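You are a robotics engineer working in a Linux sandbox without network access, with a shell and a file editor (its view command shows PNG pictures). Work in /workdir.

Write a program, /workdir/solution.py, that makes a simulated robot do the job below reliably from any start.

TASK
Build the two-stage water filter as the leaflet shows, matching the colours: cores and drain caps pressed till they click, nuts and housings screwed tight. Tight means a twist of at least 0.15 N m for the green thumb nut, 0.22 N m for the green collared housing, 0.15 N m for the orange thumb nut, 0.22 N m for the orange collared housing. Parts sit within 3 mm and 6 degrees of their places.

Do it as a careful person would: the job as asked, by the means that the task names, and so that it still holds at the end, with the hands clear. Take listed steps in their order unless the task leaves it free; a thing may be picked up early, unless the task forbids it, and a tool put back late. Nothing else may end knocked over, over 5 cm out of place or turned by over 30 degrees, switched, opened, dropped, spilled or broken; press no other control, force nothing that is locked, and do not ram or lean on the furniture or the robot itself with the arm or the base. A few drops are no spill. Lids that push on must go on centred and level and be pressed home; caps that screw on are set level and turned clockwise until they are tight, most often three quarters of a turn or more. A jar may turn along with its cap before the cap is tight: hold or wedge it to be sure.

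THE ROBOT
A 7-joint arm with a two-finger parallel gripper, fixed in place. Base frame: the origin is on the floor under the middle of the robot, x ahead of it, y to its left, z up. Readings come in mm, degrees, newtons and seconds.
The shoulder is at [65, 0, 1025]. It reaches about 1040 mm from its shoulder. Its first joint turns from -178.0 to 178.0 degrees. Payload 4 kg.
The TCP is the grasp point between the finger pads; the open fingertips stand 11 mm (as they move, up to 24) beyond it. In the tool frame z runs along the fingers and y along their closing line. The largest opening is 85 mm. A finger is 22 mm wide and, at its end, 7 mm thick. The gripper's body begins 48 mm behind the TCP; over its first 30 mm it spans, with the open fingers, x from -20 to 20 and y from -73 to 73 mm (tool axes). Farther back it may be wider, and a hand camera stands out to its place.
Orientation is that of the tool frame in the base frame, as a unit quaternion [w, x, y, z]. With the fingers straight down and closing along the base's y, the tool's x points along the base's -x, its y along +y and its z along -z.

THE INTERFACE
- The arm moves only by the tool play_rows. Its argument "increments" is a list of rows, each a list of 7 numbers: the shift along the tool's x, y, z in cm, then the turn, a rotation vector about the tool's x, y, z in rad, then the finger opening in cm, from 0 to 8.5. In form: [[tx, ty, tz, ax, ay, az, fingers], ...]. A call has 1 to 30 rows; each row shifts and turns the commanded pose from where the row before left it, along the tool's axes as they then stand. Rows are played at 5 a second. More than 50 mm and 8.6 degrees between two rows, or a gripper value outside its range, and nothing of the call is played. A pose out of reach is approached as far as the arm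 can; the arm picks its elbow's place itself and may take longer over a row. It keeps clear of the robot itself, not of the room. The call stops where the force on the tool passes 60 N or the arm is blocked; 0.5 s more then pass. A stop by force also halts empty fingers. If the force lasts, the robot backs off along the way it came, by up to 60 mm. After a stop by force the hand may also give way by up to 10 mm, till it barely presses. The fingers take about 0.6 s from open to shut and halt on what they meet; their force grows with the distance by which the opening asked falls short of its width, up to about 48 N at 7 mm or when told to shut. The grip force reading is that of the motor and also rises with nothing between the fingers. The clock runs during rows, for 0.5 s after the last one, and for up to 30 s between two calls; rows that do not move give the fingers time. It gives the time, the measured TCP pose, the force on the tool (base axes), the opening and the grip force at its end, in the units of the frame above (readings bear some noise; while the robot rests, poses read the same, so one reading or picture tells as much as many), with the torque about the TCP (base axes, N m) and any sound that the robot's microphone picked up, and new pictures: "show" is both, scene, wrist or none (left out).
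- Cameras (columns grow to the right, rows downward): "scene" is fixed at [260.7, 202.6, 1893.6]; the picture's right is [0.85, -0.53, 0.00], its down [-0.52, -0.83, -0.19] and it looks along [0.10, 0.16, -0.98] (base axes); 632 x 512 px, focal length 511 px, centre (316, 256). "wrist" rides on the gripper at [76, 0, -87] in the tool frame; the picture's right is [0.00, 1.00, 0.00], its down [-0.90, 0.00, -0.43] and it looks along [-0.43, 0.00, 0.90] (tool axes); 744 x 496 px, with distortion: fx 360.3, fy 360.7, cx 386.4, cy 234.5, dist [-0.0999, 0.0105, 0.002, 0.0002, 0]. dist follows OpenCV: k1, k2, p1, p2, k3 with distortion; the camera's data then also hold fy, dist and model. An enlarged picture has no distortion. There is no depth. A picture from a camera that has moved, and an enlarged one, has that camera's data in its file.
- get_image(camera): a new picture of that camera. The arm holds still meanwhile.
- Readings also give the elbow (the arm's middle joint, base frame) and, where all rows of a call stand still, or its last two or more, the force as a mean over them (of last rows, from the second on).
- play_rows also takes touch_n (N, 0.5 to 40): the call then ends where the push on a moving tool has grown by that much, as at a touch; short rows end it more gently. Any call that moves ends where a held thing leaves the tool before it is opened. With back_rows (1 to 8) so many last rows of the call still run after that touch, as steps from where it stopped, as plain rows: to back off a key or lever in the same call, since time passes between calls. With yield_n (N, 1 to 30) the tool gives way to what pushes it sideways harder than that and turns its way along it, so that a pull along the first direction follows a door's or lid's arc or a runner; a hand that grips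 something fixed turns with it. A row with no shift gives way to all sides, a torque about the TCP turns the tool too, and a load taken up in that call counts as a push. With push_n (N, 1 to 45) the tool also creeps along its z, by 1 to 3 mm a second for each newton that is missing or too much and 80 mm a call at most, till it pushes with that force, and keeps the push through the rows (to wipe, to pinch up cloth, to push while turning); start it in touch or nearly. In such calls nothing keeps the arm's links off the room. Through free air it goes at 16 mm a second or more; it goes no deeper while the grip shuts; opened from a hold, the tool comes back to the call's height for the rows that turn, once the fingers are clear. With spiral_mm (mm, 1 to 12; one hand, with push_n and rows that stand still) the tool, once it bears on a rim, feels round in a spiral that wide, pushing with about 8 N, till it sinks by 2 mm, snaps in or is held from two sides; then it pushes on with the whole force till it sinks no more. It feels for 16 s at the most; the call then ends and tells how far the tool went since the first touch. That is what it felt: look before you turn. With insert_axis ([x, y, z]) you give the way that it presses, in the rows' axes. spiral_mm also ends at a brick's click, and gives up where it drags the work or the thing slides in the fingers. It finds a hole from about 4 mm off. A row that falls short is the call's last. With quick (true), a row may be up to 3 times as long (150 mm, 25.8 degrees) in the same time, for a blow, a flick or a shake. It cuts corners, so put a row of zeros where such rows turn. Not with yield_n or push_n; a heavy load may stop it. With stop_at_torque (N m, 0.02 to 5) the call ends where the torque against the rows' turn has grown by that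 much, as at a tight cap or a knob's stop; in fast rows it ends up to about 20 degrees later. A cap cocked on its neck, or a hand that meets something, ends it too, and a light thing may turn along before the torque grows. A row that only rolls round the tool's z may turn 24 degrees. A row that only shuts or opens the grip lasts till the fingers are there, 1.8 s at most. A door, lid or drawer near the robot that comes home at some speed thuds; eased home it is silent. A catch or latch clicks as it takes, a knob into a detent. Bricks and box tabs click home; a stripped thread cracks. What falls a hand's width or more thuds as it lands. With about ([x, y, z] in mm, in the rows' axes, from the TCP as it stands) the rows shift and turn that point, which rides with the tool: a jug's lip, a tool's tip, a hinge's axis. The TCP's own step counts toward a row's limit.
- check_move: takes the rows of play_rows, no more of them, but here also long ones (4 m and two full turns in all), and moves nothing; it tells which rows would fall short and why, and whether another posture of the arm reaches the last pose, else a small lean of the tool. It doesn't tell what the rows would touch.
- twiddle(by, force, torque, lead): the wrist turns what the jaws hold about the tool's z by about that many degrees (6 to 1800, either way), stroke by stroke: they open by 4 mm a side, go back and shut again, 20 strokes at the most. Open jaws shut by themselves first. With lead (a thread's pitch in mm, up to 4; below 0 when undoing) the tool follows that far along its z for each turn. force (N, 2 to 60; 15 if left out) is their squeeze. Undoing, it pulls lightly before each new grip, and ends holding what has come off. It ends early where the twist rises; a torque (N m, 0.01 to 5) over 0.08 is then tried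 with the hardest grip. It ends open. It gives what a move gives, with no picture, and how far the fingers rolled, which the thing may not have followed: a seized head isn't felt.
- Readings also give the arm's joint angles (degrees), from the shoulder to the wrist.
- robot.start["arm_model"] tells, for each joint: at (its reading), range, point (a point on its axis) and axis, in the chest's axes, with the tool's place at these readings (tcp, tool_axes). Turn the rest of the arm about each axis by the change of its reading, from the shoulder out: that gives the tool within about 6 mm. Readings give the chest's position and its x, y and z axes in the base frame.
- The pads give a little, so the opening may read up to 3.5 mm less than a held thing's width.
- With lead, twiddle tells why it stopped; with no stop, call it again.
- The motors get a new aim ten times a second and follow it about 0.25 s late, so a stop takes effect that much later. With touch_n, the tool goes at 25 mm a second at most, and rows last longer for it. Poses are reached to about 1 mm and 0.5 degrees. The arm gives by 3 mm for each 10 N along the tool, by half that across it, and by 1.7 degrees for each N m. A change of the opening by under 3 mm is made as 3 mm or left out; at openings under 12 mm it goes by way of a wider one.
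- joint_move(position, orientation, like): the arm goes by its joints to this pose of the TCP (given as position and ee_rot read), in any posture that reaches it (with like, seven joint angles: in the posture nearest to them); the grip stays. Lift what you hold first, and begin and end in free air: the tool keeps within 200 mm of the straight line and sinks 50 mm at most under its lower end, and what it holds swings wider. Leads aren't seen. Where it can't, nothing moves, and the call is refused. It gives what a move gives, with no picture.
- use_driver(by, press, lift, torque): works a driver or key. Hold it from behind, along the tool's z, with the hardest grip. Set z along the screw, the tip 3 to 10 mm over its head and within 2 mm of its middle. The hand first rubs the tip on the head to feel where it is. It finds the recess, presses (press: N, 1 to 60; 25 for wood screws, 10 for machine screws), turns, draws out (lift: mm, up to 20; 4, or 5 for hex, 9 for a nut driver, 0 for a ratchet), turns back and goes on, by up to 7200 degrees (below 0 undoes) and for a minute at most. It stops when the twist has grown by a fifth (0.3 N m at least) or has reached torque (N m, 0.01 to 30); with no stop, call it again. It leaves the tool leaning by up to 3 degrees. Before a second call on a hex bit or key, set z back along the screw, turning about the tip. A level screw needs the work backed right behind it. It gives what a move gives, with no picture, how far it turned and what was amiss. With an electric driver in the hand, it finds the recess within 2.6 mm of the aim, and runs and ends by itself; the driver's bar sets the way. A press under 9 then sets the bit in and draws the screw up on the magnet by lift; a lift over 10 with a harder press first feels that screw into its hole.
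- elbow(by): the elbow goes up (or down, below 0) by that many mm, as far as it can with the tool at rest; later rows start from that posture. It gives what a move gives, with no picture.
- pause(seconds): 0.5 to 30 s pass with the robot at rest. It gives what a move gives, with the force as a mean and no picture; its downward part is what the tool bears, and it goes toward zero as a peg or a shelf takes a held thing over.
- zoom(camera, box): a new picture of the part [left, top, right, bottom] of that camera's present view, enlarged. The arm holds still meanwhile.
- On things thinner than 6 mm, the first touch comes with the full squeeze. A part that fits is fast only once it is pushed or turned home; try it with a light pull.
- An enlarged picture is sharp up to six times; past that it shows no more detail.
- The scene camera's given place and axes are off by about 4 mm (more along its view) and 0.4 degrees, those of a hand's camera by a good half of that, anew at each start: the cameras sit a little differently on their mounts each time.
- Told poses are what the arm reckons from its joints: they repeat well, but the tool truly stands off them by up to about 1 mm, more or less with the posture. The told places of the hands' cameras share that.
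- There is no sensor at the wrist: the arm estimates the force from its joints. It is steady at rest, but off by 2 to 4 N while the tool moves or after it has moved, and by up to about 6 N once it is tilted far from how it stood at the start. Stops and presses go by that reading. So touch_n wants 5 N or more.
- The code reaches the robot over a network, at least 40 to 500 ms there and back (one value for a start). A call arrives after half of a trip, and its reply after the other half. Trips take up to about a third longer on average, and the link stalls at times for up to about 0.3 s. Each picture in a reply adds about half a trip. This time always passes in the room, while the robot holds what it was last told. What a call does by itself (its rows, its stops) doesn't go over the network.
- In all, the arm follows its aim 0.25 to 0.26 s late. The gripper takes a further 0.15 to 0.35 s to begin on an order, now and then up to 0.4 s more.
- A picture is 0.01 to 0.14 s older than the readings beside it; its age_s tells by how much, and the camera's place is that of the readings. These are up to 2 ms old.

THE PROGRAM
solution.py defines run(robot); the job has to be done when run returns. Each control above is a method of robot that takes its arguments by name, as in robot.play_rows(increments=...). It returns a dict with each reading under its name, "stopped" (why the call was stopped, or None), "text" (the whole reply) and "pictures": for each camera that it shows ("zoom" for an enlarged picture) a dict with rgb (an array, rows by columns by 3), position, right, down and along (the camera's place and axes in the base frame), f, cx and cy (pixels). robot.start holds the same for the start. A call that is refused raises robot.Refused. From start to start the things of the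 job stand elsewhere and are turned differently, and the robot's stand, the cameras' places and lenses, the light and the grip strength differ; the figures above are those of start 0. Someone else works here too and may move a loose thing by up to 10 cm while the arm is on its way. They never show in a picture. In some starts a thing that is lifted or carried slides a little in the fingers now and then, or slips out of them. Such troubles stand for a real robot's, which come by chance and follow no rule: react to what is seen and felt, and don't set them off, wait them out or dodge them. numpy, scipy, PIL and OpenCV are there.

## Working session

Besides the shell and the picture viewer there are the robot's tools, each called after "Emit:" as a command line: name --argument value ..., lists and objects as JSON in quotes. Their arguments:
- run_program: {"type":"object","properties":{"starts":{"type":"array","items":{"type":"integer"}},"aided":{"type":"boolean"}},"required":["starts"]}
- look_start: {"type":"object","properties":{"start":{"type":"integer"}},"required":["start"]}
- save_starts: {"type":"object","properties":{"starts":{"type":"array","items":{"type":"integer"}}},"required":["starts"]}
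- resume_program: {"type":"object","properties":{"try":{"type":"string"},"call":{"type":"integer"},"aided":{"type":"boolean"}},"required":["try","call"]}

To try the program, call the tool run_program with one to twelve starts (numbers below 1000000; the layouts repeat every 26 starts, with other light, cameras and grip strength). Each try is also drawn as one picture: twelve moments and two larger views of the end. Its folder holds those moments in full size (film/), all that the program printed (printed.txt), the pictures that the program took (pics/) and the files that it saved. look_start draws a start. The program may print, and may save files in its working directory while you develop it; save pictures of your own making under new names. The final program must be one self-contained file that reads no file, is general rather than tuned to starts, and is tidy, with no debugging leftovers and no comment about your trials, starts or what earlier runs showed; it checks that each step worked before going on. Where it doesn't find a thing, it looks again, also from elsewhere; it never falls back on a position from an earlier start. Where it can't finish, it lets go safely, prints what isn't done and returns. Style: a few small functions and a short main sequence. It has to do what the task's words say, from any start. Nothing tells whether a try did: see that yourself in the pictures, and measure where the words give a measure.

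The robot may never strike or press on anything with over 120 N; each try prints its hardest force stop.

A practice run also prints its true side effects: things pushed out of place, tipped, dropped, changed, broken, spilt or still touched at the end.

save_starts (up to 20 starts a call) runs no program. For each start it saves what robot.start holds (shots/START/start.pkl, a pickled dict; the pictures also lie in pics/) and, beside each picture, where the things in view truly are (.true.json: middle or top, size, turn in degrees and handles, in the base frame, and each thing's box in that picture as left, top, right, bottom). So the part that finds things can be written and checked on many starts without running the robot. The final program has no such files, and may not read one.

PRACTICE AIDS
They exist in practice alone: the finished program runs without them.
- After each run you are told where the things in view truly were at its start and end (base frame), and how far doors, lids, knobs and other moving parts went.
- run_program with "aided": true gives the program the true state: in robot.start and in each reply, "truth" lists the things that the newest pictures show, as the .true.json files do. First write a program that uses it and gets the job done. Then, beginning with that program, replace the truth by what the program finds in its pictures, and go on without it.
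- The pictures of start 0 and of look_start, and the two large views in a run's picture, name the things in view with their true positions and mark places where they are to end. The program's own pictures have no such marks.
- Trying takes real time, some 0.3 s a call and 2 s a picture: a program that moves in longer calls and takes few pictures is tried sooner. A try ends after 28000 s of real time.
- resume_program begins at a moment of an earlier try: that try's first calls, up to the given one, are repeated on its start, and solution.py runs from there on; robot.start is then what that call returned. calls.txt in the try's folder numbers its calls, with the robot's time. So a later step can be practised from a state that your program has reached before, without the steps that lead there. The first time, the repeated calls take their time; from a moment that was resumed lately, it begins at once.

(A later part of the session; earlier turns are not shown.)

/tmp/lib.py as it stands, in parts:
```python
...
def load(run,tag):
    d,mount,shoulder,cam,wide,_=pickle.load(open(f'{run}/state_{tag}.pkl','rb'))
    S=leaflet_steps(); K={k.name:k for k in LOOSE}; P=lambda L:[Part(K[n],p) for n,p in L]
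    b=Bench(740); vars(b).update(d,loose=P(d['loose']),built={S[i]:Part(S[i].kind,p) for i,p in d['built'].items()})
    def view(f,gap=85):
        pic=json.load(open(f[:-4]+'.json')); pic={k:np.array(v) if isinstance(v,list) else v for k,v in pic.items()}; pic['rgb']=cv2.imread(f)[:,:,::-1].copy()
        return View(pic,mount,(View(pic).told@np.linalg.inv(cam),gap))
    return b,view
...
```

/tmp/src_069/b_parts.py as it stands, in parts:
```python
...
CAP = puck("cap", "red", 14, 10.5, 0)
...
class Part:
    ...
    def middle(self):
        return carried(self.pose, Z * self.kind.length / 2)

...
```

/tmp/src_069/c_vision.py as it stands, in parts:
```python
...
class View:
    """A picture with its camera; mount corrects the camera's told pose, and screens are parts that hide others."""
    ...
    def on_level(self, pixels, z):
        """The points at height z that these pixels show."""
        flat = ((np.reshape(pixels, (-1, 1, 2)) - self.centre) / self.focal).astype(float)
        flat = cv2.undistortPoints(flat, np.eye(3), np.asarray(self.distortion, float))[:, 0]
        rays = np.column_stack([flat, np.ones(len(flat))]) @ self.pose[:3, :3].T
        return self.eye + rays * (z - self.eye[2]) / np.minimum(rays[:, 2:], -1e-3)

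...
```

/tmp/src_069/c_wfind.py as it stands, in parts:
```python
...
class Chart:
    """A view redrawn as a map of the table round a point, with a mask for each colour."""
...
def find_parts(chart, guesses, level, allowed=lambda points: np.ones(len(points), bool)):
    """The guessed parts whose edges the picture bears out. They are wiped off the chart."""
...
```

```bash
cd /workdir; cat src/b_parts.py; grep -n "def measure" -A22 src/e_arm.py; grep -n "def look_at" -A22 src/e_arm.py; cat src/z_main.py
```

```text
# ---------------------------------------------------------------- the parts

@dataclass(frozen=True)
class Kind:
    """A sort of part. Solids and glass are cylinders (from, to, radius) along its axis.

    bore is the radius of the hole through its first solid, and rests are the ways in which it
    can lie on a table: (tilt of its axis, height of its origin).
    """
    form: str
    colour: str
    solids: tuple
    rests: tuple
    bore: float = 0.0
    glass: tuple = ()

    @property
    def name(self):
        return f"{self.colour} {self.form}"

    @property
    def mask(self):
        return "thin black" if self.form == "seal" else self.colour

    @property
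    def length(self):
        return max(solid[1] for solid in self.solids)

    @property
    def radius(self):
        return max(solid[2] for solid in self.solids)


def puck(form, colour, height, radius, bore):
    return Kind(form, colour, ((0, height, radius),), ((0, 0), (90, radius - 0.5)), bore)


STAGES = ("green", "orange")
DISC = {colour: puck("disc", colour, height, 18.5, 7.0)
        for colour, height in (("white", 10), ("black", 10), ("blue", 11), ("yellow", 8))}
NUT = {colour: puck("nut", colour, 11, 14.9, 4.8) for colour in STAGES}
FELT = DISC["white"]
CAP = puck("cap", "red", 14, 10.5, 0)
SEAL = Kind("seal", "black", ((0, 4, 29.1),), ((0, 0),), 23.6)
BOSS = {colour: Kind("boss", colour, ((0, 16, 22.5),), ((0, 44),), 6.4) for colour in STAGES}
CORE = {colour: Kind("core", colour, ((0.5, 12, 5.5), (12, 15, 18.5), (15, 62, 6.0), (63, 77.5, 3.9)), ((103, 21),))
        for colour in STAGES}
HOUSING = {colour: Kind("housing", colour, ((0, 16, 28.8), (90, 98, 5.9)), ((92, 29), (0, 0)), 23.5, ((16, 90, 26.7),))
           for colour in STAGES}
STACKS = {"green": ("white", "black", "white", "black", "white"),
          "orange": ("yellow", "blue", "blue", "blue", "yellow")}
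LOOSE = (*HOUSING.values(), *CORE.values(), *DISC.values(), *NUT.values(), CAP, SEAL)


@dataclass(frozen=True)
class Step:
    """A part and its place: its height above the top of its stage's boss, and how much higher it lies while loose."""
    stage: str
    kind: Kind
    height: float
    loose: float = 0.0

    def __str__(self):
        return f"the {self.kind.name} of the {self.stage} stage"


def leaflet_steps():
    def stacked(stage, layers):
        return 3 + sum(DISC[colour].length for colour in STACKS[stage][:layers])

    return [*(Step(stage, SEAL, -16, 9) for stage in STAGES),
            *(Step(stage, CORE[stage], -12, 3) for stage in STAGES),
            *(Step(stage, DISC[STACKS[stage][layer]], stacked(stage, layer)) for layer in range(5) for stage in STAGES),
            *(Step(stage, NUT[stage], stacked(stage, 5), 60 - stacked(stage, 5)) for stage in STAGES),
            *(Step(stage, HOUSING[stage], -12, 6) for stage in STAGES),
            *(Step(stage, CAP, 77, 1) for stage in STAGES)]


@dataclass(eq=False)
class Part:
    kind: Kind
    pose: np.ndarray
    score: float = 1.0

    @property
    def middle(self):
        return carried(self.pose, Z * self.kind.length / 2)

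    @property
    def tilt(self):
        return angle_between(self.pose[:3, 2], Z)

    def overlaps(self, other):
        """Whether the two must be one and the same part."""
        reach = max(1.6 * self.kind.radius, self.kind.length)
        return other.kind is self.kind and np.linalg.norm(other.middle - self.middle) < reach


def centred(kind, place, level, rest, towards):
    """The pose of a part that rests on a level with the middle of its widest piece over a place."""
    low, high, _ = max(kind.solids, key=lambda solid: solid[2])
    axes = turn(Z, towards) @ turn(Y, rest[0])
    return pose_of([*(place - axes[:, 2] * (low + high) / 2)[:2], level + rest[1]], axes)


def aslant(kind, middle, *tilts):
    """Poses of a part about a middle, leaning every way by each of these angles."""
    leans = [turn(axis, tilt) for tilt in tilts for axis in circle(8 if tilt else 1)]
    return [pose_of(middle - axes[:, 2] * kind.length / 2, axes) for axes in leans]


def hull_points(kind, pose, margin=0.0):
    return carried(pose, np.concatenate([circle(12) * (r + margin) + Z * height
                                         for low, high, r in kind.solids + kind.glass
                                         for height in (low - margin, high + margin)]))
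163:    def measure(self, part, shifts, turns=()):
164-        """The part as an enlarged picture shows it near where it is expected."""
165-        view = self.look_at(hull_points(part.kind, part.pose, 4 + 2 * np.abs(shifts).max()))
166-        return Part(part.kind, *fit(view, part.kind, part.pose, shifts, turns))
167-
168-
151:    def look_at(self, points, screens=()):
152-        """An enlarged hand-camera picture that holds these points."""
153-        told = self.pose @ self.camera_in_tool
154-        lens = View({**self.wide, "position": told[:3, 3], "right": told[:3, 0], "down": told[:3, 1],
155-                     "along": told[:3, 2]}, self.mount)
156-        pixels = lens.project(points)
157-        half = lens.size / 2 * np.clip((np.ptp(pixels, axis=0) * 1.06 / lens.size).max(), 1 / 6, 0.9)
158-        middle = np.clip((pixels.min(axis=0) + pixels.max(axis=0)) / 2, half, lens.size - half)
159-        box = [int(v) for v in (*(middle - half), *(middle + half))]
160-        picture = self.robot.zoom(camera="wrist", box=box)["pictures"]["zoom"]
161-        return View(picture, self.mount, (self.pose, self.gap), screens)
162-
163-    def measure(self, part, shifts, turns=()):
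164-        """The part as an enlarged picture shows it near where it is expected."""
165-        view = self.look_at(hull_points(part.kind, part.pose, 4 + 2 * np.abs(shifts).max()))
166-        return Part(part.kind, *fit(view, part.kind, part.pose, shifts, turns))
167-
168-
# ---------------------------------------------------------------- the job

ATTEMPTS = 8
FASTEN = {"seal": push_down, "disc": push_down, "core": press_home, "cap": press_home,
          "nut": screw_tight, "housing": screw_tight}


def take_stock(arm, bench, step):
    """Looks whether the step's part is in its seat, fast or not. One that lies askew on the stage counts as loose."""
    hover(arm, bench, step)
    part = find_on_stage(arm, bench, step, step.loose)
    bench.built.pop(step, None)
    if part:
        bench.loose = [other for other in bench.loose if not other.overlaps(part)]
    if sits_loosely(bench, step, part):
        bench.built[step] = Part(step.kind, bench.goal(step, step.loose))
    elif part:
        bench.loose.append(part)


def do_step(arm, bench, step):
    """Places a part and makes it fast. After any trouble it frees the hand and goes on from what it then sees."""
    for attempt in range(ATTEMPTS):
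        try:
            if attempt:
                take_stock(arm, bench, step)
            if step not in bench.built:
                (place_seal if step.kind is SEAL else place_part)(arm, bench, step)
            FASTEN[step.kind.form](arm, bench, step)
            bench.built[step] = Part(step.kind, bench.goal(step))
            return
        except Trouble as trouble:
            print(f"Trouble with {step}: {trouble}.")
            free_hand(arm, bench)
    raise Trouble(f"{step} could not be fitted")


def run(robot):
    arm, bench, steps = Arm(robot), Bench(USUAL_TABLE_HEIGHT), leaflet_steps()
    try:
        find_manifold(arm, bench)
        calibrate(arm, bench)
        survey(arm, bench)
        while steps:
            if abs(arm.joints[2]) > 35:
                arm.unwind(bench.table)
            do_step(arm, bench, steps[0])
            steps.pop(0)
        print("The filter is built.")
    except (Trouble, robot.Refused) as trouble:
        print(f"Stopped: {trouble}. Not done:", *steps, sep="\n  ")
    with contextlib.suppress(Trouble, robot.Refused):
        free_hand(arm, bench)
```

```bash
cd /workdir; cat build.py; ls runs/069_start194 | head -30; cat runs/069_start194/printed.txt | tail -30; wc -l runs/069_start194/calls.txt
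```

```text
import sys,glob,zlib,base64,pickle
src=''.join(open(f).read().rstrip('\n')+'\n\n\n' for f in sorted(glob.glob('/workdir/src/*.py')))
if len(sys.argv)>1:
    src+=open('/workdir/dev.py').read()
    if len(sys.argv)>2:
        raw=open(sys.argv[2],'rb').read(); print('resume at call',pickle.loads(raw)[-1])
        src+='STATE=%r\n'%base64.b64encode(zlib.compress(raw))
    else: src+='STATE=None\n'
    src+=open(sys.argv[1]).read()
src=src.rstrip('\n')+'\n'
compile(src,'solution.py','exec'); open('/workdir/solution.py','w').write(src)
calls.txt
film
film.png
pics
printed.txt
solution.py
Trouble with the blue disc of the orange stage: the fingers missed the blue disc.
Trouble with the red cap of the green stage: the arm stopped in row 12: the held thing left the tool.
Trouble with the red cap of the orange stage: the fingers have no room.
Trouble with the red cap of the orange stage: the arm stopped in row 5: the held thing left the tool.
Trouble with the red cap of the orange stage: the arm does not get to its pose.
Trouble with the red cap of the orange stage: the fingers missed the red cap.
Trouble with the red cap of the orange stage: the fingers missed the red cap.
Trouble with the red cap of the orange stage: the red cap is not in its seat.
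Trouble with the red cap of the orange stage: the red cap is not where it was seen.
Trouble with the red cap of the orange stage: the red cap is not where it was seen.
Stopped: the red cap of the orange stage could not be fitted. Not done:
  the red cap of the orange stage
887 runs/069_start194/calls.txt
```

```bash
cd /workdir; cat > /tmp/capboth.py <<'E'
exec(open('/tmp/lib.py').read())
from multiprocessing import Pool
cv2.setNumThreads(1)
def pic(f):
    p=json.load(open(f[:-4]+'.json')); p={k:np.array(v) if isinstance(v,list) else v for k,v in p.items()}; p['rgb']=cv2.imread(f)[:,:,::-1].copy(); return p
st=sorted(glob.glob('runs/068_start*/state_00.pkl'))[0]
cam=pickle.load(open(st,'rb'))[3]
def one(f):
    p=pic(f); v=View(p,np.eye(4),(View(p).told@np.linalg.inv(cam),85))
    out=[]
    for rests in (CAP.rests[:1],CAP.rests):
        c=Chart(v,v.on_level(v.centre,745)[0])
        t=time.time()
        out.append([(round(q.tilt),np.round(q.middle[:2]).tolist(),round(q.score,2)) for q in find_parts(c,[(CAP,r) for r in rests],740)])
        dt=time.time()-t
    return f,round(v.eye[2]-740),out,dt
if __name__=='__main__':
    Fs=[f for r in sorted(glob.glob('runs/069_start*')) for f in sorted(glob.glob(r+'/pics/*wrist.png'),key=lambda f:int(os.path.basename(f).split('_')[0]))]
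    print(len(Fs))
    with Pool(os.cpu_count()) as P: R=P.map(one,Fs,chunksize=4)
    pickle.dump(R,open('/tmp/capboth.pkl','wb'))
    same=0
    for f,h,(a,b),dt in R:
        if a==b: same+=len(a)
        else: print(f[9:],h,a,'->',b)
    print('same',same,'time',np.mean([r[3] for r in R]),max(r[3] for r in R))
E
nproc; time timeout 560 python3 /tmp/capboth.py | tail -90
```

```text
2
start194/pics/622_wrist.png 462 [(0, [568.0, 107.0], np.float64(1.0)), (0, [722.0, 120.0], np.float64(1.0))] -> [(0, [568.0, 107.0], np.float64(1.0)), (90, [720.0, 121.0], np.float64(1.0))]
start194/pics/651_wrist.png 187 [(0, [719.0, 118.0], np.float64(0.91))] -> [(90, [719.0, 119.0], np.float64(0.92))]
start194/pics/663_wrist.png 186 [] -> [(90, [720.0, 119.0], np.float64(1.0))]
start194/pics/685_wrist.png 463 [(0, [892.0, -218.0], np.float64(1.0))] -> [(90, [889.0, -216.0], np.float64(1.0)), (90, [686.0, 646.0], np.float64(0.94))]
start194/pics/687_wrist.png 202 [(0, [890.0, -218.0], np.float64(0.9))] -> [(90, [891.0, -218.0], np.float64(0.99))]
start194/pics/717_wrist.png 202 [] -> [(90, [892.0, -219.0], np.float64(0.98))]
start194/pics/732_wrist.png 203 [(0, [891.0, -218.0], np.float64(0.86))] -> [(90, [893.0, -218.0], np.float64(0.99))]
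start194/pics/746_wrist.png 202 [(0, [895.0, -217.0], np.float64(0.88))] -> [(90, [893.0, -217.0], np.float64(1.0))]
start194/pics/776_wrist.png 463 [] -> [(90, [510.0, 337.0], np.float64(0.97))]
start194/pics/780_wrist.png 463 [(0, [545.0, 404.0], np.float64(0.96))] -> [(90, [545.0, 403.0], np.float64(0.99)), (90, [687.0, 646.0], np.float64(0.96))]
start194/pics/786_wrist.png 462 [] -> [(90, [699.0, 583.0], np.float64(0.86))]
start194/pics/788_wrist.png 463 [(0, [508.0, 326.0], np.float64(0.98))] -> [(0, [508.0, 326.0], np.float64(0.98)), (90, [670.0, 617.0], np.float64(0.87))]
start194/pics/792_wrist.png 462 [] -> [(90, [728.0, 591.0], np.float64(0.91))]
start194/pics/794_wrist.png 463 [(0, [543.0, 391.0], np.float64(0.99))] -> [(90, [545.0, 403.0], np.float64(0.99)), (90, [685.0, 646.0], np.float64(0.94))]
start194/pics/800_wrist.png 463 [] -> [(90, [699.0, 583.0], np.float64(0.85))]
start194/pics/803_wrist.png 464 [] -> [(90, [507.0, 321.0], np.float64(0.99)), (90, [671.0, 617.0], np.float64(0.86))]
start194/pics/807_wrist.png 463 [] -> [(90, [729.0, 591.0], np.float64(0.87))]
start194/pics/809_wrist.png 464 [(0, [544.0, 403.0], np.float64(0.97))] -> [(90, [544.0, 403.0], np.float64(1.0)), (90, [686.0, 646.0], np.float64(0.96))]
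start194/pics/815_wrist.png 463 [] -> [(90, [699.0, 584.0], np.float64(0.93))]
start194/pics/817_wrist.png 464 [(0, [511.0, 335.0], np.float64(1.0))] -> [(0, [511.0, 335.0], np.float64(1.0)), (90, [670.0, 618.0], np.float64(0.85))]
start194/pics/821_wrist.png 463 [] -> [(90, [728.0, 590.0], np.float64(0.88))]
start194/pics/823_wrist.png 464 [(0, [542.0, 391.0], np.float64(0.98))] -> [(90, [542.0, 390.0], np.float64(1.0)), (90, [685.0, 645.0], np.float64(0.91))]
start194/pics/831_wrist.png 463 [(0, [508.0, 325.0], np.float64(1.0))] -> [(0, [508.0, 325.0], np.float64(1.0)), (90, [671.0, 617.0], np.float64(0.84))]
start194/pics/835_wrist.png 463 [] -> [(90, [729.0, 591.0], np.float64(0.88))]
start194/pics/837_wrist.png 463 [(0, [543.0, 403.0], np.float64(0.98))] -> [(90, [543.0, 403.0], np.float64(1.0)), (90, [686.0, 646.0], np.float64(0.93))]
start194/pics/849_wrist.png 463 [] -> [(90, [729.0, 591.0], np.float64(0.87))]
start194/pics/852_wrist.png 464 [(0, [543.0, 391.0], np.float64(0.99))] -> [(90, [543.0, 391.0], np.float64(1.0)), (90, [686.0, 646.0], np.float64(0.95))]
start194/pics/869_wrist.png 461 [(0, [545.0, 404.0], np.float64(0.95))] -> [(90, [546.0, 404.0], np.float64(0.99)), (90, [686.0, 646.0], np.float64(0.93))]
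start194/pics/873_wrist.png 462 [] -> [(90, [699.0, 583.0], np.float64(0.84))]
start194/pics/877_wrist.png 460 [(0, [508.0, 327.0], np.float64(0.99))] -> [(0, [508.0, 327.0], np.float64(0.99)), (90, [671.0, 618.0], np.float64(0.86))]
start194/pics/881_wrist.png 462 [] -> [(90, [729.0, 591.0], np.float64(0.88))]
start194/pics/883_wrist.png 462 [(0, [543.0, 397.0], np.float64(0.95))] -> [(90, [542.0, 391.0], np.float64(1.0)), (90, [686.0, 646.0], np.float64(0.93))]
start194/pics/887_wrist.png 462 [] -> [(90, [589.0, 421.0], np.float64(1.0))]
start194/pics/891_wrist.png 461 [] -> [(90, [699.0, 584.0], np.float64(0.9))]
start194/pics/893_wrist.png 462 [(0, [508.0, 325.0], np.float64(0.99))] -> [(0, [508.0, 325.0], np.float64(0.99)), (90, [671.0, 618.0], np.float64(0.87))]
start194/pics/899_wrist.png 462 [] -> [(90, [729.0, 591.0], np.float64(0.88))]
start194/pics/901_wrist.png 462 [(0, [542.0, 392.0], np.float64(0.99))] -> [(90, [542.0, 391.0], np.float64(1.0)), (90, [686.0, 646.0], np.float64(0.97))]
start194/pics/910_wrist.png 461 [(0, [508.0, 325.0], np.float64(1.0))] -> [(0, [508.0, 325.0], np.float64(1.0)), (90, [670.0, 617.0], np.float64(0.86))]
start194/pics/914_wrist.png 462 [] -> [(90, [729.0, 591.0], np.float64(0.9))]
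start194/pics/916_wrist.png 464 [(0, [545.0, 404.0], np.float64(0.98))] -> [(90, [545.0, 403.0], np.float64(0.99)), (90, [687.0, 646.0], np.float64(0.94))]
start194/pics/922_wrist.png 462 [] -> [(90, [699.0, 583.0], np.float64(0.85))]
start194/pics/924_wrist.png 464 [(0, [509.0, 336.0], np.float64(0.99))] -> [(0, [509.0, 336.0], np.float64(0.99)), (90, [670.0, 618.0], np.float64(0.86))]
start194/pics/928_wrist.png 463 [] -> [(90, [729.0, 591.0], np.float64(0.89))]
start194/pics/930_wrist.png 464 [(0, [544.0, 403.0], np.float64(0.96))] -> [(90, [545.0, 403.0], np.float64(0.99)), (90, [686.0, 646.0], np.float64(0.97))]
start194/pics/938_wrist.png 464 [(0, [508.0, 326.0], np.float64(0.99))] -> [(0, [508.0, 326.0], np.float64(0.99)), (90, [672.0, 618.0], np.float64(0.85))]
start194/pics/942_wrist.png 463 [] -> [(90, [729.0, 591.0], np.float64(0.89))]
start194/pics/944_wrist.png 460 [(0, [542.0, 393.0], np.float64(0.98))] -> [(90, [542.0, 392.0], np.float64(1.0)), (90, [686.0, 646.0], np.float64(0.96))]
start196/pics/663_wrist.png 256 [(0, [459.0, 577.0], np.float64(1.0))] -> [(0, [459.0, 577.0], np.float64(1.0)), (90, [489.0, 824.0], np.float64(0.93))]
start198/pics/000_wrist.png 361 [(0, [559.0, 455.0], np.float64(1.0)), (0, [498.0, 545.0], np.float64(1.0))] -> [(90, [557.0, 452.0], np.float64(0.96)), (0, [498.0, 545.0], np.float64(1.0))]
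start198/pics/035_wrist.png 462 [(0, [565.0, 457.0], np.float64(1.0)), (0, [503.0, 547.0], np.float64(1.0))] -> [(0, [565.0, 457.0], np.float64(1.0)), (90, [503.0, 546.0], np.float64(0.96))]
start198/pics/039_wrist.png 464 [(0, [562.0, 460.0], np.float64(1.0)), (0, [500.0, 550.0], np.float64(1.0))] -> [(90, [559.0, 460.0], np.float64(0.99)), (90, [497.0, 549.0], np.float64(1.0))]
start198/pics/255_wrist.png 250 [(0, [564.0, 457.0], np.float64(1.0)), (0, [503.0, 546.0], np.float64(1.0))] -> [(0, [564.0, 457.0], np.float64(1.0)), (0, [503.0, 546.0], np.float64(1.0)), (90, [562.0, 775.0], np.float64(0.85))]
start198/pics/433_wrist.png 259 [(0, [564.0, 458.0], np.float64(1.0)), (0, [503.0, 548.0], np.float64(1.0)), (0, [592.0, 737.0], np.float64(0.89))] -> [(0, [564.0, 458.0], np.float64(1.0)), (0, [503.0, 548.0], np.float64(1.0)), (90, [593.0, 733.0], np.float64(0.84))]
start198/pics/615_wrist.png 256 [(0, [564.0, 457.0], np.float64(1.0)), (0, [503.0, 547.0], np.float64(1.0))] -> [(0, [564.0, 457.0], np.float64(1.0)), (0, [503.0, 547.0], np.float64(1.0)), (90, [578.0, 757.0], np.float64(0.79))]
start202/pics/000_wrist.png 453 [(0, [403.0, -116.0], np.float64(1.0)), (0, [711.0, 141.0], np.float64(1.0)), (0, [932.0, 180.0], np.float64(0.98))] -> [(90, [403.0, -114.0], np.float64(0.98)), (90, [708.0, 141.0], np.float64(1.0)), (90, [928.0, 180.0], np.float64(0.96))]
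start202/pics/033_wrist.png 463 [(0, [405.0, -112.0], np.float64(1.0)), (0, [713.0, 146.0], np.float64(1.0))] -> [(0, [405.0, -112.0], np.float64(1.0)), (90, [712.0, 144.0], np.float64(0.97)), (90, [891.0, 231.0], np.float64(0.91))]
start202/pics/036_wrist.png 463 [(0, [712.0, 146.0], np.float64(1.0))] -> [(0, [712.0, 146.0], np.float64(1.0)), (90, [909.0, 161.0], np.float64(0.93))]
start202/pics/220_wrist.png 253 [(0, [711.0, 145.0], np.float64(1.0))] -> [(90, [881.0, 119.0], np.float64(0.87)), (90, [711.0, 147.0], np.float64(0.89))]
start202/pics/671_wrist.png 188 [(0, [715.0, 143.0], np.float64(1.0)), (0, [917.0, 256.0], np.float64(0.81))] -> [(0, [715.0, 143.0], np.float64(1.0))]
start204/pics/000_wrist.png 443 [(0, [384.0, 318.0], np.float64(1.0)), (0, [604.0, 701.0], np.float64(0.92))] -> [(0, [384.0, 318.0], np.float64(1.0)), (90, [603.0, 698.0], np.float64(0.95))]
start204/pics/004_wrist.png 463 [(0, [384.0, 317.0], np.float64(1.0)), (0, [616.0, 444.0], np.float64(1.0))] -> [(0, [384.0, 317.0], np.float64(1.0)), (0, [616.0, 444.0], np.float64(1.0)), (90, [566.0, 684.0], np.float64(0.9))]
start204/pics/031_wrist.png 463 [(0, [385.0, 318.0], np.float64(1.0)), (0, [617.0, 445.0], np.float64(1.0))] -> [(0, [385.0, 318.0], np.float64(1.0)), (0, [617.0, 445.0], np.float64(1.0)), (90, [575.0, 675.0], np.float64(0.91))]
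start204/pics/278_wrist.png 185 [(0, [616.0, 445.0], np.float64(1.0))] -> [(0, [616.0, 445.0], np.float64(1.0)), (90, [522.0, 682.0], np.float64(0.91))]
start204/pics/470_wrist.png 463 [(0, [385.0, 317.0], np.float64(1.0)), (0, [617.0, 445.0], np.float64(1.0))] -> [(0, [385.0, 317.0], np.float64(1.0)), (0, [617.0, 445.0], np.float64(1.0)), (90, [575.0, 674.0], np.float64(0.9))]
start204/pics/615_wrist.png 256 [(0, [384.0, 316.0], np.float64(0.97)), (0, [616.0, 444.0], np.float64(1.0))] -> [(90, [387.0, 319.0], np.float64(1.0)), (0, [616.0, 444.0], np.float64(1.0))]
start205/pics/000_wrist.png 395 [(0, [316.0, 252.0], np.float64(1.0)), (0, [137.0, 457.0], np.float64(1.0))] -> [(90, [314.0, 254.0], np.float64(0.97)), (0, [137.0, 457.0], np.float64(1.0))]
start205/pics/004_wrist.png 463 [(0, [313.0, 254.0], np.float64(1.0))] -> [(0, [313.0, 254.0], np.float64(1.0)), (90, [524.0, 652.0], np.float64(0.87))]
start205/pics/033_wrist.png 462 [(0, [312.0, 254.0], np.float64(1.0))] -> [(0, [312.0, 254.0], np.float64(1.0)), (90, [492.0, 683.0], np.float64(0.93))]
start205/pics/036_wrist.png 463 [(0, [134.0, 458.0], np.float64(1.0))] -> [(0, [134.0, 458.0], np.float64(1.0)), (90, [551.0, 642.0], np.float64(0.9))]
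start207/pics/000_wrist.png 426 [(0, [516.0, 266.0], np.float64(1.0))] -> [(90, [578.0, 136.0], np.float64(0.99)), (90, [513.0, 268.0], np.float64(0.97))]
start207/pics/004_wrist.png 463 [(0, [578.0, 131.0], np.float64(1.0)), (0, [513.0, 263.0], np.float64(1.0))] -> [(90, [576.0, 133.0], np.float64(0.94)), (0, [513.0, 263.0], np.float64(1.0))]
start207/pics/031_wrist.png 462 [(0, [577.0, 131.0], np.float64(1.0)), (0, [512.0, 263.0], np.float64(1.0))] -> [(90, [576.0, 132.0], np.float64(0.95)), (0, [512.0, 263.0], np.float64(1.0))]
start207/pics/036_wrist.png 463 [(0, [514.0, 264.0], np.float64(1.0))] -> [(90, [512.0, 265.0], np.float64(0.97))]
start207/pics/041_wrist.png 462 [(0, [578.0, 132.0], np.float64(1.0)), (0, [513.0, 264.0], np.float64(1.0))] -> [(0, [578.0, 132.0], np.float64(1.0)), (90, [510.0, 265.0], np.float64(0.99))]
start207/pics/050_wrist.png 462 [(0, [575.0, 129.0], np.float64(1.0)), (0, [510.0, 260.0], np.float64(1.0))] -> [(0, [575.0, 129.0], np.float64(1.0)), (90, [510.0, 258.0], np.float64(0.96))]
start208/pics/031_wrist.png 462 [(0, [769.0, 353.0], np.float64(1.0)), (0, [301.0, 581.0], np.float64(1.0))] -> [(90, [766.0, 353.0], np.float64(0.99)), (90, [302.0, 579.0], np.float64(0.98))]
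start208/pics/502_wrist.png 269 [(0, [768.0, 350.0], np.float64(1.0))] -> [(90, [769.0, 348.0], np.float64(0.89))]
start211/pics/036_wrist.png 463 [(0, [192.0, 409.0], np.float64(1.0))] -> [(0, [192.0, 409.0], np.float64(1.0)), (90, [566.0, 677.0], np.float64(0.87))]
start211/pics/114_wrist.png 200 [(0, [473.0, 199.0], np.float64(1.0))] -> [(90, [477.0, 199.0], np.float64(0.95))]
start211/pics/231_wrist.png 244 [(0, [194.0, 408.0], np.float64(1.0))] -> [(90, [196.0, 411.0], np.float64(0.89))]
start211/pics/264_wrist.png 185 [(0, [191.0, 412.0], np.float64(1.0))] -> [(90, [192.0, 410.0], np.float64(0.87))]
start211/pics/388_wrist.png 184 [(0, [192.0, 409.0], np.float64(1.0))] -> [(90, [194.0, 410.0], np.float64(0.87))]
start211/pics/547_wrist.png 236 [(0, [477.0, 199.0], np.float64(1.0))] -> [(90, [477.0, 197.0], np.float64(0.94))]
start213/pics/000_wrist.png 441 [(0, [330.0, 318.0], np.float64(1.0)), (0, [607.0, 469.0], np.float64(1.0))] -> [(90, [331.0, 316.0], np.float64(0.98)), (0, [607.0, 469.0], np.float64(1.0))]
start213/pics/036_wrist.png 462 [(0, [325.0, 320.0], np.float64(1.0)), (0, [600.0, 470.0], np.float64(1.0))] -> [(0, [325.0, 320.0], np.float64(1.0)), (90, [811.0, 417.0], np.float64(0.86)), (0, [600.0, 470.0], np.float64(1.0))]
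start218/pics/004_wrist.png 463 [(0, [621.0, 7.0], np.float64(1.0)), (0, [442.0, 183.0], np.float64(1.0))] -> [(90, [620.0, 9.0], np.float64(0.97)), (0, [442.0, 183.0], np.float64(1.0))]
start218/pics/036_wrist.png 464 [] -> [(90, [864.0, 313.0], np.float64(0.9))]
start218/pics/050_wrist.png 199 [(0, [440.0, 183.0], np.float64(1.0))] -> []
start219/pics/000_wrist.png 398 [(0, [271.0, 317.0], np.float64(1.0)), (0, [186.0, 594.0], np.float64(1.0))] -> [(90, [268.0, 319.0], np.float64(1.0)), (90, [184.0, 593.0], np.float64(0.99))]
same 174 time 0.130622028011562 0.5922789573669434
real	2m8.432s
user	3m59.373s
sys	0m13.123s
```

```bash
cd /workdir; cat src/j_fasten.py; cat src/g_plan.py
```

```text
# ---------------------------------------------------------------- making parts fast

# For pressing: the opening of the fingers, the height on the part at which their tips bear, and the forces in N.
PRESSES = {"seal": (49, 4, (20, 28, 36, 45)), "disc": (19, 8, (8,)),
           "core": (17, 15, (20, 35, 45)), "cap": (5, 14, (20, 35, 45))}
FLUSH_OPENING = 36
# For screwing: the width that the fingers take, the height of their tips, the thread's pitch and the twist in N m.
THREADS = {"nut": (30, 5.5, 1.25, 0.45), "housing": (53, 66, 2.0, 0.55)}
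HALF_STROKE = 72


def hover(arm, bench, step, opening=85, height=0.0):
    """Brings the open hand over a stage. Gives the pose in which fingers so far apart reach a height on the part."""
    goal = bench.goal(step)
    upright = Grasp(Part(step.kind, goal), pose_of(goal[:3, 3] + (height + finger_reach(opening)) * Z, tool_axes(0)),
                    opening, opening)
    pose = best_placing(arm, bench, upright, goal, step.stage).pose
    top = max(bench.top_of(step.stage) - goal[2, 3], step.loose + step.kind.length)
    arm.travel(shifted(pose, (top - height + 35) * Z), bench, opening=85)
    return pose


def find_on_stage(arm, bench, step, above=0.0):
    """The step's part as the hand camera sees it on its stage, or None. It is expected so far above its place."""
    kind, goal = step.kind, bench.goal(step)
    heights = np.arange(0, np.clip(bench.top_of(step.stage) - goal[2, 3] - 12, step.loose + 7, 50), 6)
    poses = [shifted(goal, height * Z) for height in heights]
    view = arm.look_at(np.concatenate([hull_points(kind, pose, 7) for pose in poses]), bench.screens(step))
    least, sure = (0.85, 0.88) if kind.glass else (0.68, 0.99)
    part = locate(view, kind, [bench.goal(step, above)], 1)
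    if part.score < sure:
        other = locate(view, kind, poses, 1)
        other = locate(view, kind, [other.pose, *aslant(kind, other.middle, 14)], 1)
        part = other if 1 - other.score < (1 - part.score) / 2 else part
    clear = part.score > least and has_colour(view, part)
    return part if clear and part.pose[2, 3] > goal[2, 3] - 4.5 else None


def sits(bench, step, part, above=3.0, tilt=5.0):
    """Whether a part that was seen is on its stage's axis, no higher above its place and no more aslant than this."""
    if part is None:
        return False
    off = part.middle - carried(bench.goal(step), step.kind.length / 2 * Z)
    return np.hypot(*off[:2]) < 3 and off[2] < above and part.tilt < tilt


def sits_loosely(bench, step, part):
    return sits(bench, step, part, step.loose + 4.5, 20 if step.kind is SEAL else 8)


def check_seat(arm, bench, step):
    if not sits_loosely(bench, step, find_on_stage(arm, bench, step, step.loose)):
        raise Trouble(f"the {step.kind.name} is not in its seat")


def bear_down(arm, pose, opening, forces, wipe=0 * X):
    """Sets the fingertips on a part and presses, harder and harder, until the hand has sunk to a pose.

    It gives up where the hand slides aside or the fingers jam.
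    """
    arm.settle(pose_of([*pose[:2, 3], arm.pose[2, 3]], pose[:3, :3]), opening=opening)
    arm.feel(pose, step=3)
    for count, force in enumerate(forces):
        arm.press(force, wipe * (count == 0))
        off = arm.pose[:3, 3] - pose[:3, 3]
        if off[2] < 0.3 or np.linalg.norm(off[:2] - wipe[:2]) > 3.5 or arm.squeeze > 16:
            break


def push_down(arm, bench, step):
    """Pushes a seal or a disc that does not lie flat in its place, with a fingertip on its high and on its low side.

    A seal's high side is first wiped off the rim of the boss and pressed flush with its top.
    """
    opening, height, forces = PRESSES[step.kind.form]
    goal = bench.goal(step)[:3, 3]
    for _ in range(4):
        if sits(bench, step, find_on_stage(arm, bench, step), 2.5 if step.kind is SEAL else 3.5):
            return
        pose = hover(arm, bench, step, opening, height)
        part = find_on_stage(arm, bench, step, step.loose)
        if not sits(bench, step, part, 50, 25):
            raise Trouble(f"the {step.kind.name} is not in its seat")
        high, ahead = unit((goal - carried(part.pose, 20 * Z)) * [1, 1, 0]), heading(goal - arm.shoulder)
        pose = pose_of(pose[:3, 3], tool_axes(ahead + (heading(high) - ahead) % 180 - 90))
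        above = shifted(pose, (bench.top_of(step.stage) - goal[2] + 6) * Z)
        arm.travel(above, bench, opening=opening)
        if step.kind is SEAL and hull_points(SEAL, part.pose)[:, 2].max() > bench.bosses[step.stage][2] + 1.5:
            flush = pose_of(bench.bosses[step.stage] + (finger_reach(FLUSH_OPENING) + 0.5) * Z, pose[:3, :3])
            bear_down(arm, flush, FLUSH_OPENING, (12, 22, 32), 3 * high)
            arm.withdraw(20)
        bear_down(arm, pose, opening, forces)
        release(arm, 75)
    if not sits(bench, step, find_on_stage(arm, bench, step)):
        raise Trouble(f"the {step.kind.name} does not go down")


def press_home(arm, bench, step):
    """Presses a core or a cap from above, harder and harder, until it clicks."""
    opening, height, forces = PRESSES[step.kind.form]
    pose = hover(arm, bench, step, opening, height)
    check_seat(arm, bench, step)
    arm.grip(opening)
    arm.settle(shifted(pose, (bench.top_of(step.stage) - bench.goal(step)[2, 3] - 8) * Z))
    arm.feel(shifted(pose, -2 * Z))
    for force in forces:
        if not arm.clicked:
            arm.press(force)
    if not arm.clicked:
        arm.play(shifted(arm.aim, -3 * Z), step=1.0, rest=3)
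    release(arm, opening + 10)
    hover(arm, bench, step)
    if not (arm.clicked and sits(bench, step, find_on_stage(arm, bench, step))):
        raise Trouble(f"the {step.kind.name} does not click home")


def screw_tight(arm, bench, step):
    """Turns a nut or a housing clockwise until the twist has twice risen to its torque.

    A nut takes its thread only one way up, so one that never catches is lifted off and turned over.
    """
    width, height, pitch, torque = THREADS[step.kind.form]
    place = hover(arm, bench, step, width + 12, height)[:3, 3]
    check_seat(arm, bench, step)
    pose = pose_of(place, tool_axes(heading(place - arm.shoulder) + HALF_STROKE))
    arm.travel(shifted(pose, 45 * Z), bench, opening=width + 12)
    arm.settle(shifted(pose, 20 * Z))
    arm.feel(pose)
    stops = 0
    for _ in range(7):
        stops = stops + 1 if arm.twist(720, torque, pitch) else 0
        if abs(arm.gap - width - 12) > 7:
            raise Trouble(f"what the fingers turn is not the {step.kind.name}")
        if stops == 2:
            break
        arm.move(pose_of(place, arm.pose[:3, :3]), rest=1)
    arm.unwind(bench.table)
    if not stops and step.kind.form == "nut":
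        nut = Part(step.kind, bench.goal(step))
        bench.loose.append(nut)
        turn_over(arm, bench, take(arm, bench, nut, Grasp(nut, pose, width, width + 12, merit=0)))
    hover(arm, bench, step)
    if not (stops == 2 and sits(bench, step, find_on_stage(arm, bench, step))):
        raise Trouble(f"the {step.kind.name} does not screw down tight")
# ---------------------------------------------------------------- choosing grasps

HOVER, AMPLE_ROOM = 70, 6
# Where the fingers may take a part, best first: a height on its axis, and how far the fingertips go past that.
STANDING_HOLDS = {"seal": [(-1.5, 0)], "core": [(38, 0)], "housing": [(62, 0)], "disc": [(1.5, 0), (5, 0)],
                  "nut": [(1.5, 0), (5, 0)], "cap": [(4, 0), (8, 0)]}
LYING_HOLDS = {"seal": [(2, 4)], "core": [(38, 6.5), (46, 5), (31, 5), (55, 4), (30, 3)],
               "housing": [(50, 14), (62, 9), (40, 9), (72, 6)], "disc": [(4, 8)], "nut": [(5, 8)], "cap": [(8, 6)]}
ROLL_STRAINS = {0: 0, 12: 2, -12: 2, 24: 4, -24: 4, 35: 50, -35: 50}


@dataclass
class Grasp:
    part: Part
    pose: np.ndarray
    width: float
    opening: float
    strain: float = 0.0
    merit: float = -100.0

    @property
    def held(self):
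        """The part in the tool's frame."""
        return Part(self.part.kind, np.linalg.inv(self.pose) @ self.part.pose)


def ways_to_take(part):
    """Orientations of the tool that close across a part's axis: the part turned to match, the axes and their strain."""
    if part.tilt < 45:
        for yaw, lean in itertools.product(range(0, 360, 10), range(-18, 55, 6)):
            axes = tool_axes(yaw, lean)
            yield part, axes, abs(lean) / 2 + 2 * abs(90 - angle_between(axes[:, 1], part.pose[:3, 2]))
        return
    for roll, flip, lean in itertools.product(ROLL_STRAINS, (0, 180), range(-60, 61, 6)):
        rolled = turn(part.pose[:3, 2], roll)
        axes = rolled @ tool_axes(heading(part.pose[:3, 2]) + flip, lean)
        lean_upright = min(angle_between(axes[:, 2], -part.pose[:3, 2]), 90)
        strain = (lean / 40) ** 2 + (lean_upright / 40) ** 2 - 2.5 + ROLL_STRAINS[roll]
        yield Part(part.kind, swung(part.pose, rolled, part.middle)), axes, strain


def grasps(part, table):
    holds = (STANDING_HOLDS if part.tilt < 45 else LYING_HOLDS)[part.kind.form]
    for turned, axes, strain in ways_to_take(part):
        for (rank, (along, past)), spare in itertools.product(enumerate(holds), (11, 6)):
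            width = next(2 * r for low, high, r in part.kind.solids + part.kind.glass if low <= max(along, 0) <= high)
            point, droop = carried(part.pose, along * Z), 11 * abs(axes[2, 0]) + (width / 2 + 10) * abs(axes[2, 1])
            if part.tilt < 45:
                point = point + droop * Z + 12 * axes[:, 2] * [1, 1, 0]
            past = min(past, (point[2] - droop - table - 1.5) / -axes[2, 2])
            if past > 2 or part.tilt < 45:
                yield Grasp(turned, pose_of(point - axes[:, 2] * (finger_reach(width) - past), axes), width,
                            width + spare, strain + 1.5 * rank + (11 - spare) / 2)


def best_of(arm, options, room_for):
    """The grasp with the most room for the least strain. Its merit is below 0 if none will do."""
    rated = []
    for grasp in options:
        yaw = yaw_lean_roll(grasp.pose)[0] - heading(grasp.pose[:3, 3] - arm.shoulder)
        rated.append((1 + (grasp.strain + abs(wrap(yaw)) / 60 + angle_apart(arm.pose, grasp.pose) / 45) / 15, grasp))
    best = Grasp(None, None, 0, 0)
    for burden, grasp in sorted(rated, key=lambda rating: rating[0]):
        if AMPLE_ROOM / burden <= best.merit:
            break
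        room = min(room_for(grasp), AMPLE_ROOM)
        best = max(best, replace(grasp, merit=min(room, room / burden)), key=lambda grasp: grasp.merit)
    return best


def room_for_hand(arm, bench, grasp, without):
    """How many mm the open hand has to spare in a grasp."""
    if not (in_reach(arm.shoulder, grasp.pose) and in_reach(arm.shoulder, shifted(grasp.pose, HOVER * Z), 8)):
        return -100
    hand = hand_points(grasp.opening)
    points, body = carried(grasp.pose, hand), hand[:, 2] < -40
    blocks = bench.blocks(without)
    if isinstance(without, Part):
        blocks += [own for own in part_blocks(without.kind, without.pose) if own[4] + own[5] > grasp.width / 2 + 4]
    return min((distances(points, blocks) - 0.5 - 5 * body).min(), points[body, 2].min() - bench.table - 8)


def best_placing(arm, bench, grasp, goal, stage=None):
    """The same grasp with its part at a goal, turned about the vertical as suits the hand best."""
    kind, pose = grasp.part.kind, goal @ np.linalg.inv(grasp.held.pose)
    middle = Part(kind, goal).middle
    options = [replace(grasp, part=Part(kind, swung(goal, spin, middle)), pose=swung(pose, spin, middle))
               for spin in (turn(Z, angle) for angle in range(0, 360, 10)) if pose[2, 2] < -0.1]
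    return best_of(arm, options, lambda placing: room_for_hand(arm, bench, placing, stage))


def better_place(arm, bench, grasp, step=None):
    """A placing on free table; with a step, one from which the part can be taken straight to its place."""
    kind, spots = grasp.part.kind, bench.free_spots(arm.shoulder)
    tilt, height = min(kind.rests, key=lambda rest: abs(rest[0] - grasp.part.tilt))
    righted = turn(np.cross(Z, grasp.part.pose[:3, 2]), tilt - grasp.part.tilt)
    for spot, towards in itertools.product(spots, (90, -90, 60, -60, 120, -120)):
        spin = turn(Z, heading(spot - arm.shoulder) + towards - yaw_lean_roll(grasp.pose)[0])
        part = Part(kind, swung(grasp.part.pose, spin @ righted, grasp.part.middle))
        part.pose[:3, 3] += [*(spot - part.middle)[:2], bench.table + height - part.pose[2, 3]]
        placing = replace(grasp, part=part, pose=part.pose @ np.linalg.inv(grasp.held.pose))
        if room_for_hand(arm, bench, placing, None) > 3 and best_grasp(arm, bench, part, step).merit > 3:
            return placing
    raise Trouble(f"there is no free place for the {kind.name}")


def best_grasp(arm, bench, part, step=None):
    """The best grasp of a loose part; with a step, one that also has room at its place."""
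    placings = {}

    def room_for(grasp):
        room = room_for_hand(arm, bench, grasp, part)
        if step is None or room < 0:
            return room
        hold = tuple(np.round(grasp.held.pose[:3, 2:] * [20, 0.1]).ravel())
        if hold not in placings:
            placing = best_placing(arm, bench, grasp, bench.goal(step), step.stage)
            placings[hold] = room_for_hand(arm, bench, placing, step.stage) if placing.part else -100
        return min(room, placings[hold])

    return best_of(arm, grasps(part, bench.table), room_for)
```

```bash
cd /workdir; grep -n "^def locate" -B1 -A28 src/c_vision.py; grep -n "^def has_colour" -A12 src/c_vision.py; grep -n "^def fit" -A45 src/c_vision.py; cat dev.py | head -90
```

```text
195-
196:def locate(view, kind, guesses, across=2.5):
197-    """The part that fits the picture best, free to shift and lean from any of these poses."""
198-    fits = [fit(view, kind, guess, [across * X, across * Y, 2.5 * Z], 4.5 * guess[:3, :2].T) for guess in guesses]
199-    return Part(kind, *max(fits, key=lambda one: one[1]))
74:def has_colour(view, part):
75-    """Whether the upper end of a standing part shows the part's colour."""
76-    low, high, radius = part.kind.solids[-1]
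77-    ring = carried(part.pose, high * Z + circle(24) * (radius + part.kind.bore * (low == 0)) / 2)
78-    layers, pixels = hsv_layers(view.rgb), view.project(ring[view.shows(ring)])
79-    if len(pixels) < 3:
80-        return False
81-    shown = [colour for colour in HUES if sample(hue_mask(layers, colour), pixels).mean() > 0.4]
82-    bright = np.median(sample(layers[2], pixels)) > 0.48 * np.percentile(layers[2], 80)
83-    return part.kind.colour in (shown or ["white" if bright else "black"])
84-
85-
86-def sight_lines(points, eye, lengths):
160:def fit(view, kind, pose, shifts, turns=()):
161-    """Moves a part's model onto its edges in the picture.
162-
163-    shifts (mm) and turns (axis times degrees) are the ways in which it may move, each as long as
164-    it is likely to be. Gives the pose and the share of the model's edges that the picture shows.
165-    """
166-    pixel = 1 / view.pixels_per_mm(pose[:3, 3])
167-    layers = np.log(cv2.GaussianBlur(view.rgb.astype(np.float32), (0, 0), max(0.6, 0.08 / pixel)) + 8)
168-    features = np.dstack([layers, 0.5 * hue_mask(hsv_layers(view.rgb), kind.colour)]) if kind.colour in HUES else layers
169-    moves = np.array([[*s, 0, 0, 0] for s in shifts] + [[0, 0, 0, *np.radians(t)] for t in turns])
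170-    blend, share = np.zeros(len(moves)), 0.0
171-    for spread, slack in ((1.0, 0.7), (0.4, 0.4), (0.2, 0.25), (0.1, 0.15)):
172-        pivot = carried(pose, Z * kind.length / 2)
173-        points, tangents = visible_edges(kind, pose, view.eye)
174-        seen = view.shows(points)
175-        if seen.sum() < 30:
176-            return pose, 0.0
177-        points, tangents = points[seen], tangents[seen]
178-        pixels = view.project(points)
179-        normals = unit(view.project(points + 0.1 * tangents) - pixels) @ [[0, 1], [-1, 0]]
180-        steps = moves[:, None, :3] + np.cross(moves[:, None, 3:], points - pivot)
181-        slopes = 100 * np.sum((view.project(points + 0.01 * steps) - pixels) * normals, axis=-1).T
182-        slopes /= view.pixels_per_mm(points)[:, None]
183-        span = 1.5 + 2.5 * spread * np.linalg.norm(slopes, axis=1).max()
184-        offsets = np.arange(-span, span, max(0.04, slack / 4))
185-        sharp = edge_strengths(view, features, points, normals, offsets)
186-        strengths = ndimage.gaussian_filter1d(sharp, slack / (offsets[1] - offsets[0]), axis=1)
187-        change = best_blend(strengths / np.percentile(strengths.max(axis=1), 80), offsets, slopes, blend, spread)
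188-        blend += change
189-        move = change @ moves
190-        pose = shifted(swung(pose, Rotation.from_rotvec(move[3:]).as_matrix(), pivot), move[:3])
191-        near = np.abs(offsets - (slopes @ change)[:, None]) < 0.35
192-        share = np.mean((sharp * near).max(axis=1) > 0.3)
193-    return pose, share
194-
195-
196-def locate(view, kind, guesses, across=2.5):
197-    """The part that fits the picture best, free to shift and lean from any of these poses."""
198-    fits = [fit(view, kind, guess, [across * X, across * Y, 2.5 * Z], 4.5 * guess[:3, :2].T) for guess in guesses]
199-    return Part(kind, *max(fits, key=lambda one: one[1]))
# ---- development hooks
import time as _time, pickle as _pickle, base64 as _b64, traceback as _tb, zlib as _zlib
np.set_printoptions(suppress=True,linewidth=220,precision=1)
_n=[0]; _calls=[0]; _last={}; _quiet=[0]; _logf=open('log.txt','w')
def log(*a): print(*a,file=_logf,flush=True)
def both(*a): print(*a); log(*a)
class Logged:
    def __init__(s,r): s._r=r; s.start=r.start; s.Refused=r.Refused
    def __getattr__(s,name):
        def call(**k):
            _calls[0]+=1
            r=getattr(s._r,name)(**k)
            _last.update(r)
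            if name not in('zoom','get_image'):
                o={a:b for a,b in k.items() if a not in('increments','show','position','orientation','like','insert_axis')}
                st=(r['stopped'] or '').replace('the force on the tool changed by as much as was asked; the commanded pose now lies on the row\x27s line, as far along as the tool got','TOUCH')
                log('   ',_calls[0],name[:4],len(k.get('increments',[])),o or '','t',r['t'],r['position'],'F',r['wrist_force'],'gap',r['finger_gap'],r['gripper_force'],'q',np.round(r['joint angles']).astype(int),st[:260],r.get('heard',''))
                if name=='twiddle' or 'spiral_mm' in k: log('        ',r['text'].replace('\n',' | ').split('1.0]]')[-1][:300])
            return r
        return call
def draw(view,kind,pose,img=None,col=(255,0,255)):
    img=view.rgb[:,:,::-1].copy() if img is None else img
    P,_=visible_edges(kind,pose,view.eye)
    for u,v in view.project(P[view.shows(P)]): cv2.circle(img,(int(round(u)),int(round(v))),1,col,-1)
    return img
_fit=fit
def fit(view,kind,pose,shifts,turns=()):
    p,s=_fit(view,kind,pose,shifts,turns)
    if not np.any(view.distortion):
        _n[0]+=1
        img=draw(view,kind,p)
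        cv2.putText(img,f'{_n[0]} {kind.name} {s:.2f}',(5,22),0,.7,(0,255,255),2)
        cv2.imwrite(f'fit_{_n[0]:03d}.jpg',img)
        log('      fit',_n[0],kind.name,p[:3,3],'tilt %.1f'%angle_between(p[:3,2],Z),'moved',p[:3,3]-pose[:3,3],'%.1fdeg'%angle_between(p[:3,2],pose[:3,2]),'share %.2f'%s)
    return p,s
def trace(*names):
    for name in names:
        def wrapped(*a,_f=globals()[name],_name=name,**k):
            log(' >',_name,*[getattr(x,'name',x) for x in a if isinstance(x,(Kind,str))]); t=_time.process_time()
            try: r=_f(*a,**k)
            except Trouble as e: log(' !',_name,e); raise
            g=r[1] if isinstance(r,tuple) and len(r)==2 else r
            if isinstance(g,Grasp) and g.part is not None: log(' <',_name,'merit %.1f'%g.merit,'ylr',np.array(yaw_lean_roll(g.pose)),'held',g.held.pose[:3,3],'cpu %.1f'%(_time.process_time()-t))
            elif isinstance(r,float): log(' <',_name,'%.1f'%r)
            return r
        globals()[name]=wrapped
def truth(arm,name,camera='wrist'):
    for t in arm.robot.get_image(camera=camera).get('truth',[]):
        if name in t['name']: both('   TRUE',t['name'],t['centre'],t['tilt'],t['foot_top_z'])
def save(arm,bench,tag):
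    P=lambda L:[(p.kind.name,p.pose) for p in L]; S=leaflet_steps()
    d=dict(vars(bench),loose=P(bench.loose),built={S.index(s):p.pose for s,p in bench.built.items()})
    _pickle.dump((d,arm.mount,arm.shoulder,arm.camera_in_tool,{k:v for k,v in arm.wide.items() if k!='rgb'},_calls[0]),open(f'state_{tag}.pkl','wb'))
    log('== saved',tag,'call',_calls[0],'t',_last.get('t'))
def restore(robot,blob):
    d,mount,shoulder,cam,wide,_calls[0]=_pickle.loads(_zlib.decompress(_b64.b64decode(blob)))
    K={k.name:k for k in LOOSE}; P=lambda L:[Part(K[n],p) for n,p in L]; S=leaflet_steps()
    bench=Bench(740); bench.pegs=[np.array([*b[:2],758.]) for b in d['stand'][2:]]; vars(bench).update(d,loose=P(d['loose']),built={S[i]:Part(S[i].kind,p) for i,p in d['built'].items()})
    arm=Arm.__new__(Arm); arm.robot,arm.mount,arm.shoulder,arm.camera_in_tool=robot,mount,shoulder,cam
    arm.wide=dict(wide,rgb=np.zeros((496,744,3),np.uint8)); arm.clicked=False; arm.load=None; arm.sides=itertools.cycle((0,45,-45)); arm.note(robot.start); arm.opening=arm.gap
    return arm,bench
_locate=locate
def locate(view,kind,guesses,*a):
    global fit
    keep,fit=fit,_fit
    try: p=_locate(view,kind,guesses,*a)
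    finally: fit=keep
    _n[0]+=1; img=draw(view,kind,p.pose); cv2.putText(img,f'{_n[0]} {kind.name} {p.score:.2f}',(5,22),0,.7,(0,255,255),2); cv2.imwrite(f'fit_{_n[0]:03d}.jpg',img)
    log('      loc',_n[0],kind.name,p.pose[:3,3],'tilt %.1f'%p.tilt,'of',len(guesses),'share %.2f'%p.score)
    return p
_fos=find_on_stage
def find_on_stage(arm,bench,step,*a):
    p=_fos(arm,bench,step,*a); log('   stage',*([p.pose[:3,3]-bench.goal(step)[:3,3],'tilt %.1f'%p.tilt,'%.2f'%p.score] if p else [None])); return p
trace(*[n for n in ('find_manifold','calibrate','survey','search','approach','take','set_down','make_room','in_hand','deliver','tip_seal','lay_seal_aside','pinch_seal','drop_seal','push_down','take_stock','locate_stray','press_home','screw_tight','free_hand','turn_over','is_on_stage') if n in globals()])
_do_step=do_step
def do_step(arm,bench,step):
    save(arm,bench,'%02d'%leaflet_steps().index(step)); log('## step',leaflet_steps().index(step),step)
    _do_step(arm,bench,step)
_run=run
def run(robot):
    robot=Logged(robot)
    if not STATE: return _run(robot)
    arm,bench=restore(robot,STATE)
    try:
        for step in leaflet_steps()[len(bench.built):len(bench.built)+globals().get('COUNT',99)]:
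            if abs(arm.joints[2])>35: arm.unwind(bench.table)
            do_step(arm,bench,step)
    except Trouble as e: both('Stopped',e)
```

```bash
cd /workdir; ls -d runs/06[3-8]_* | wc -l; grep -n "> sight" -A6 runs/065_start*/log.txt | head -40
```

```text
30grep: runs/065_start*/log.txt: No such file or directory
```

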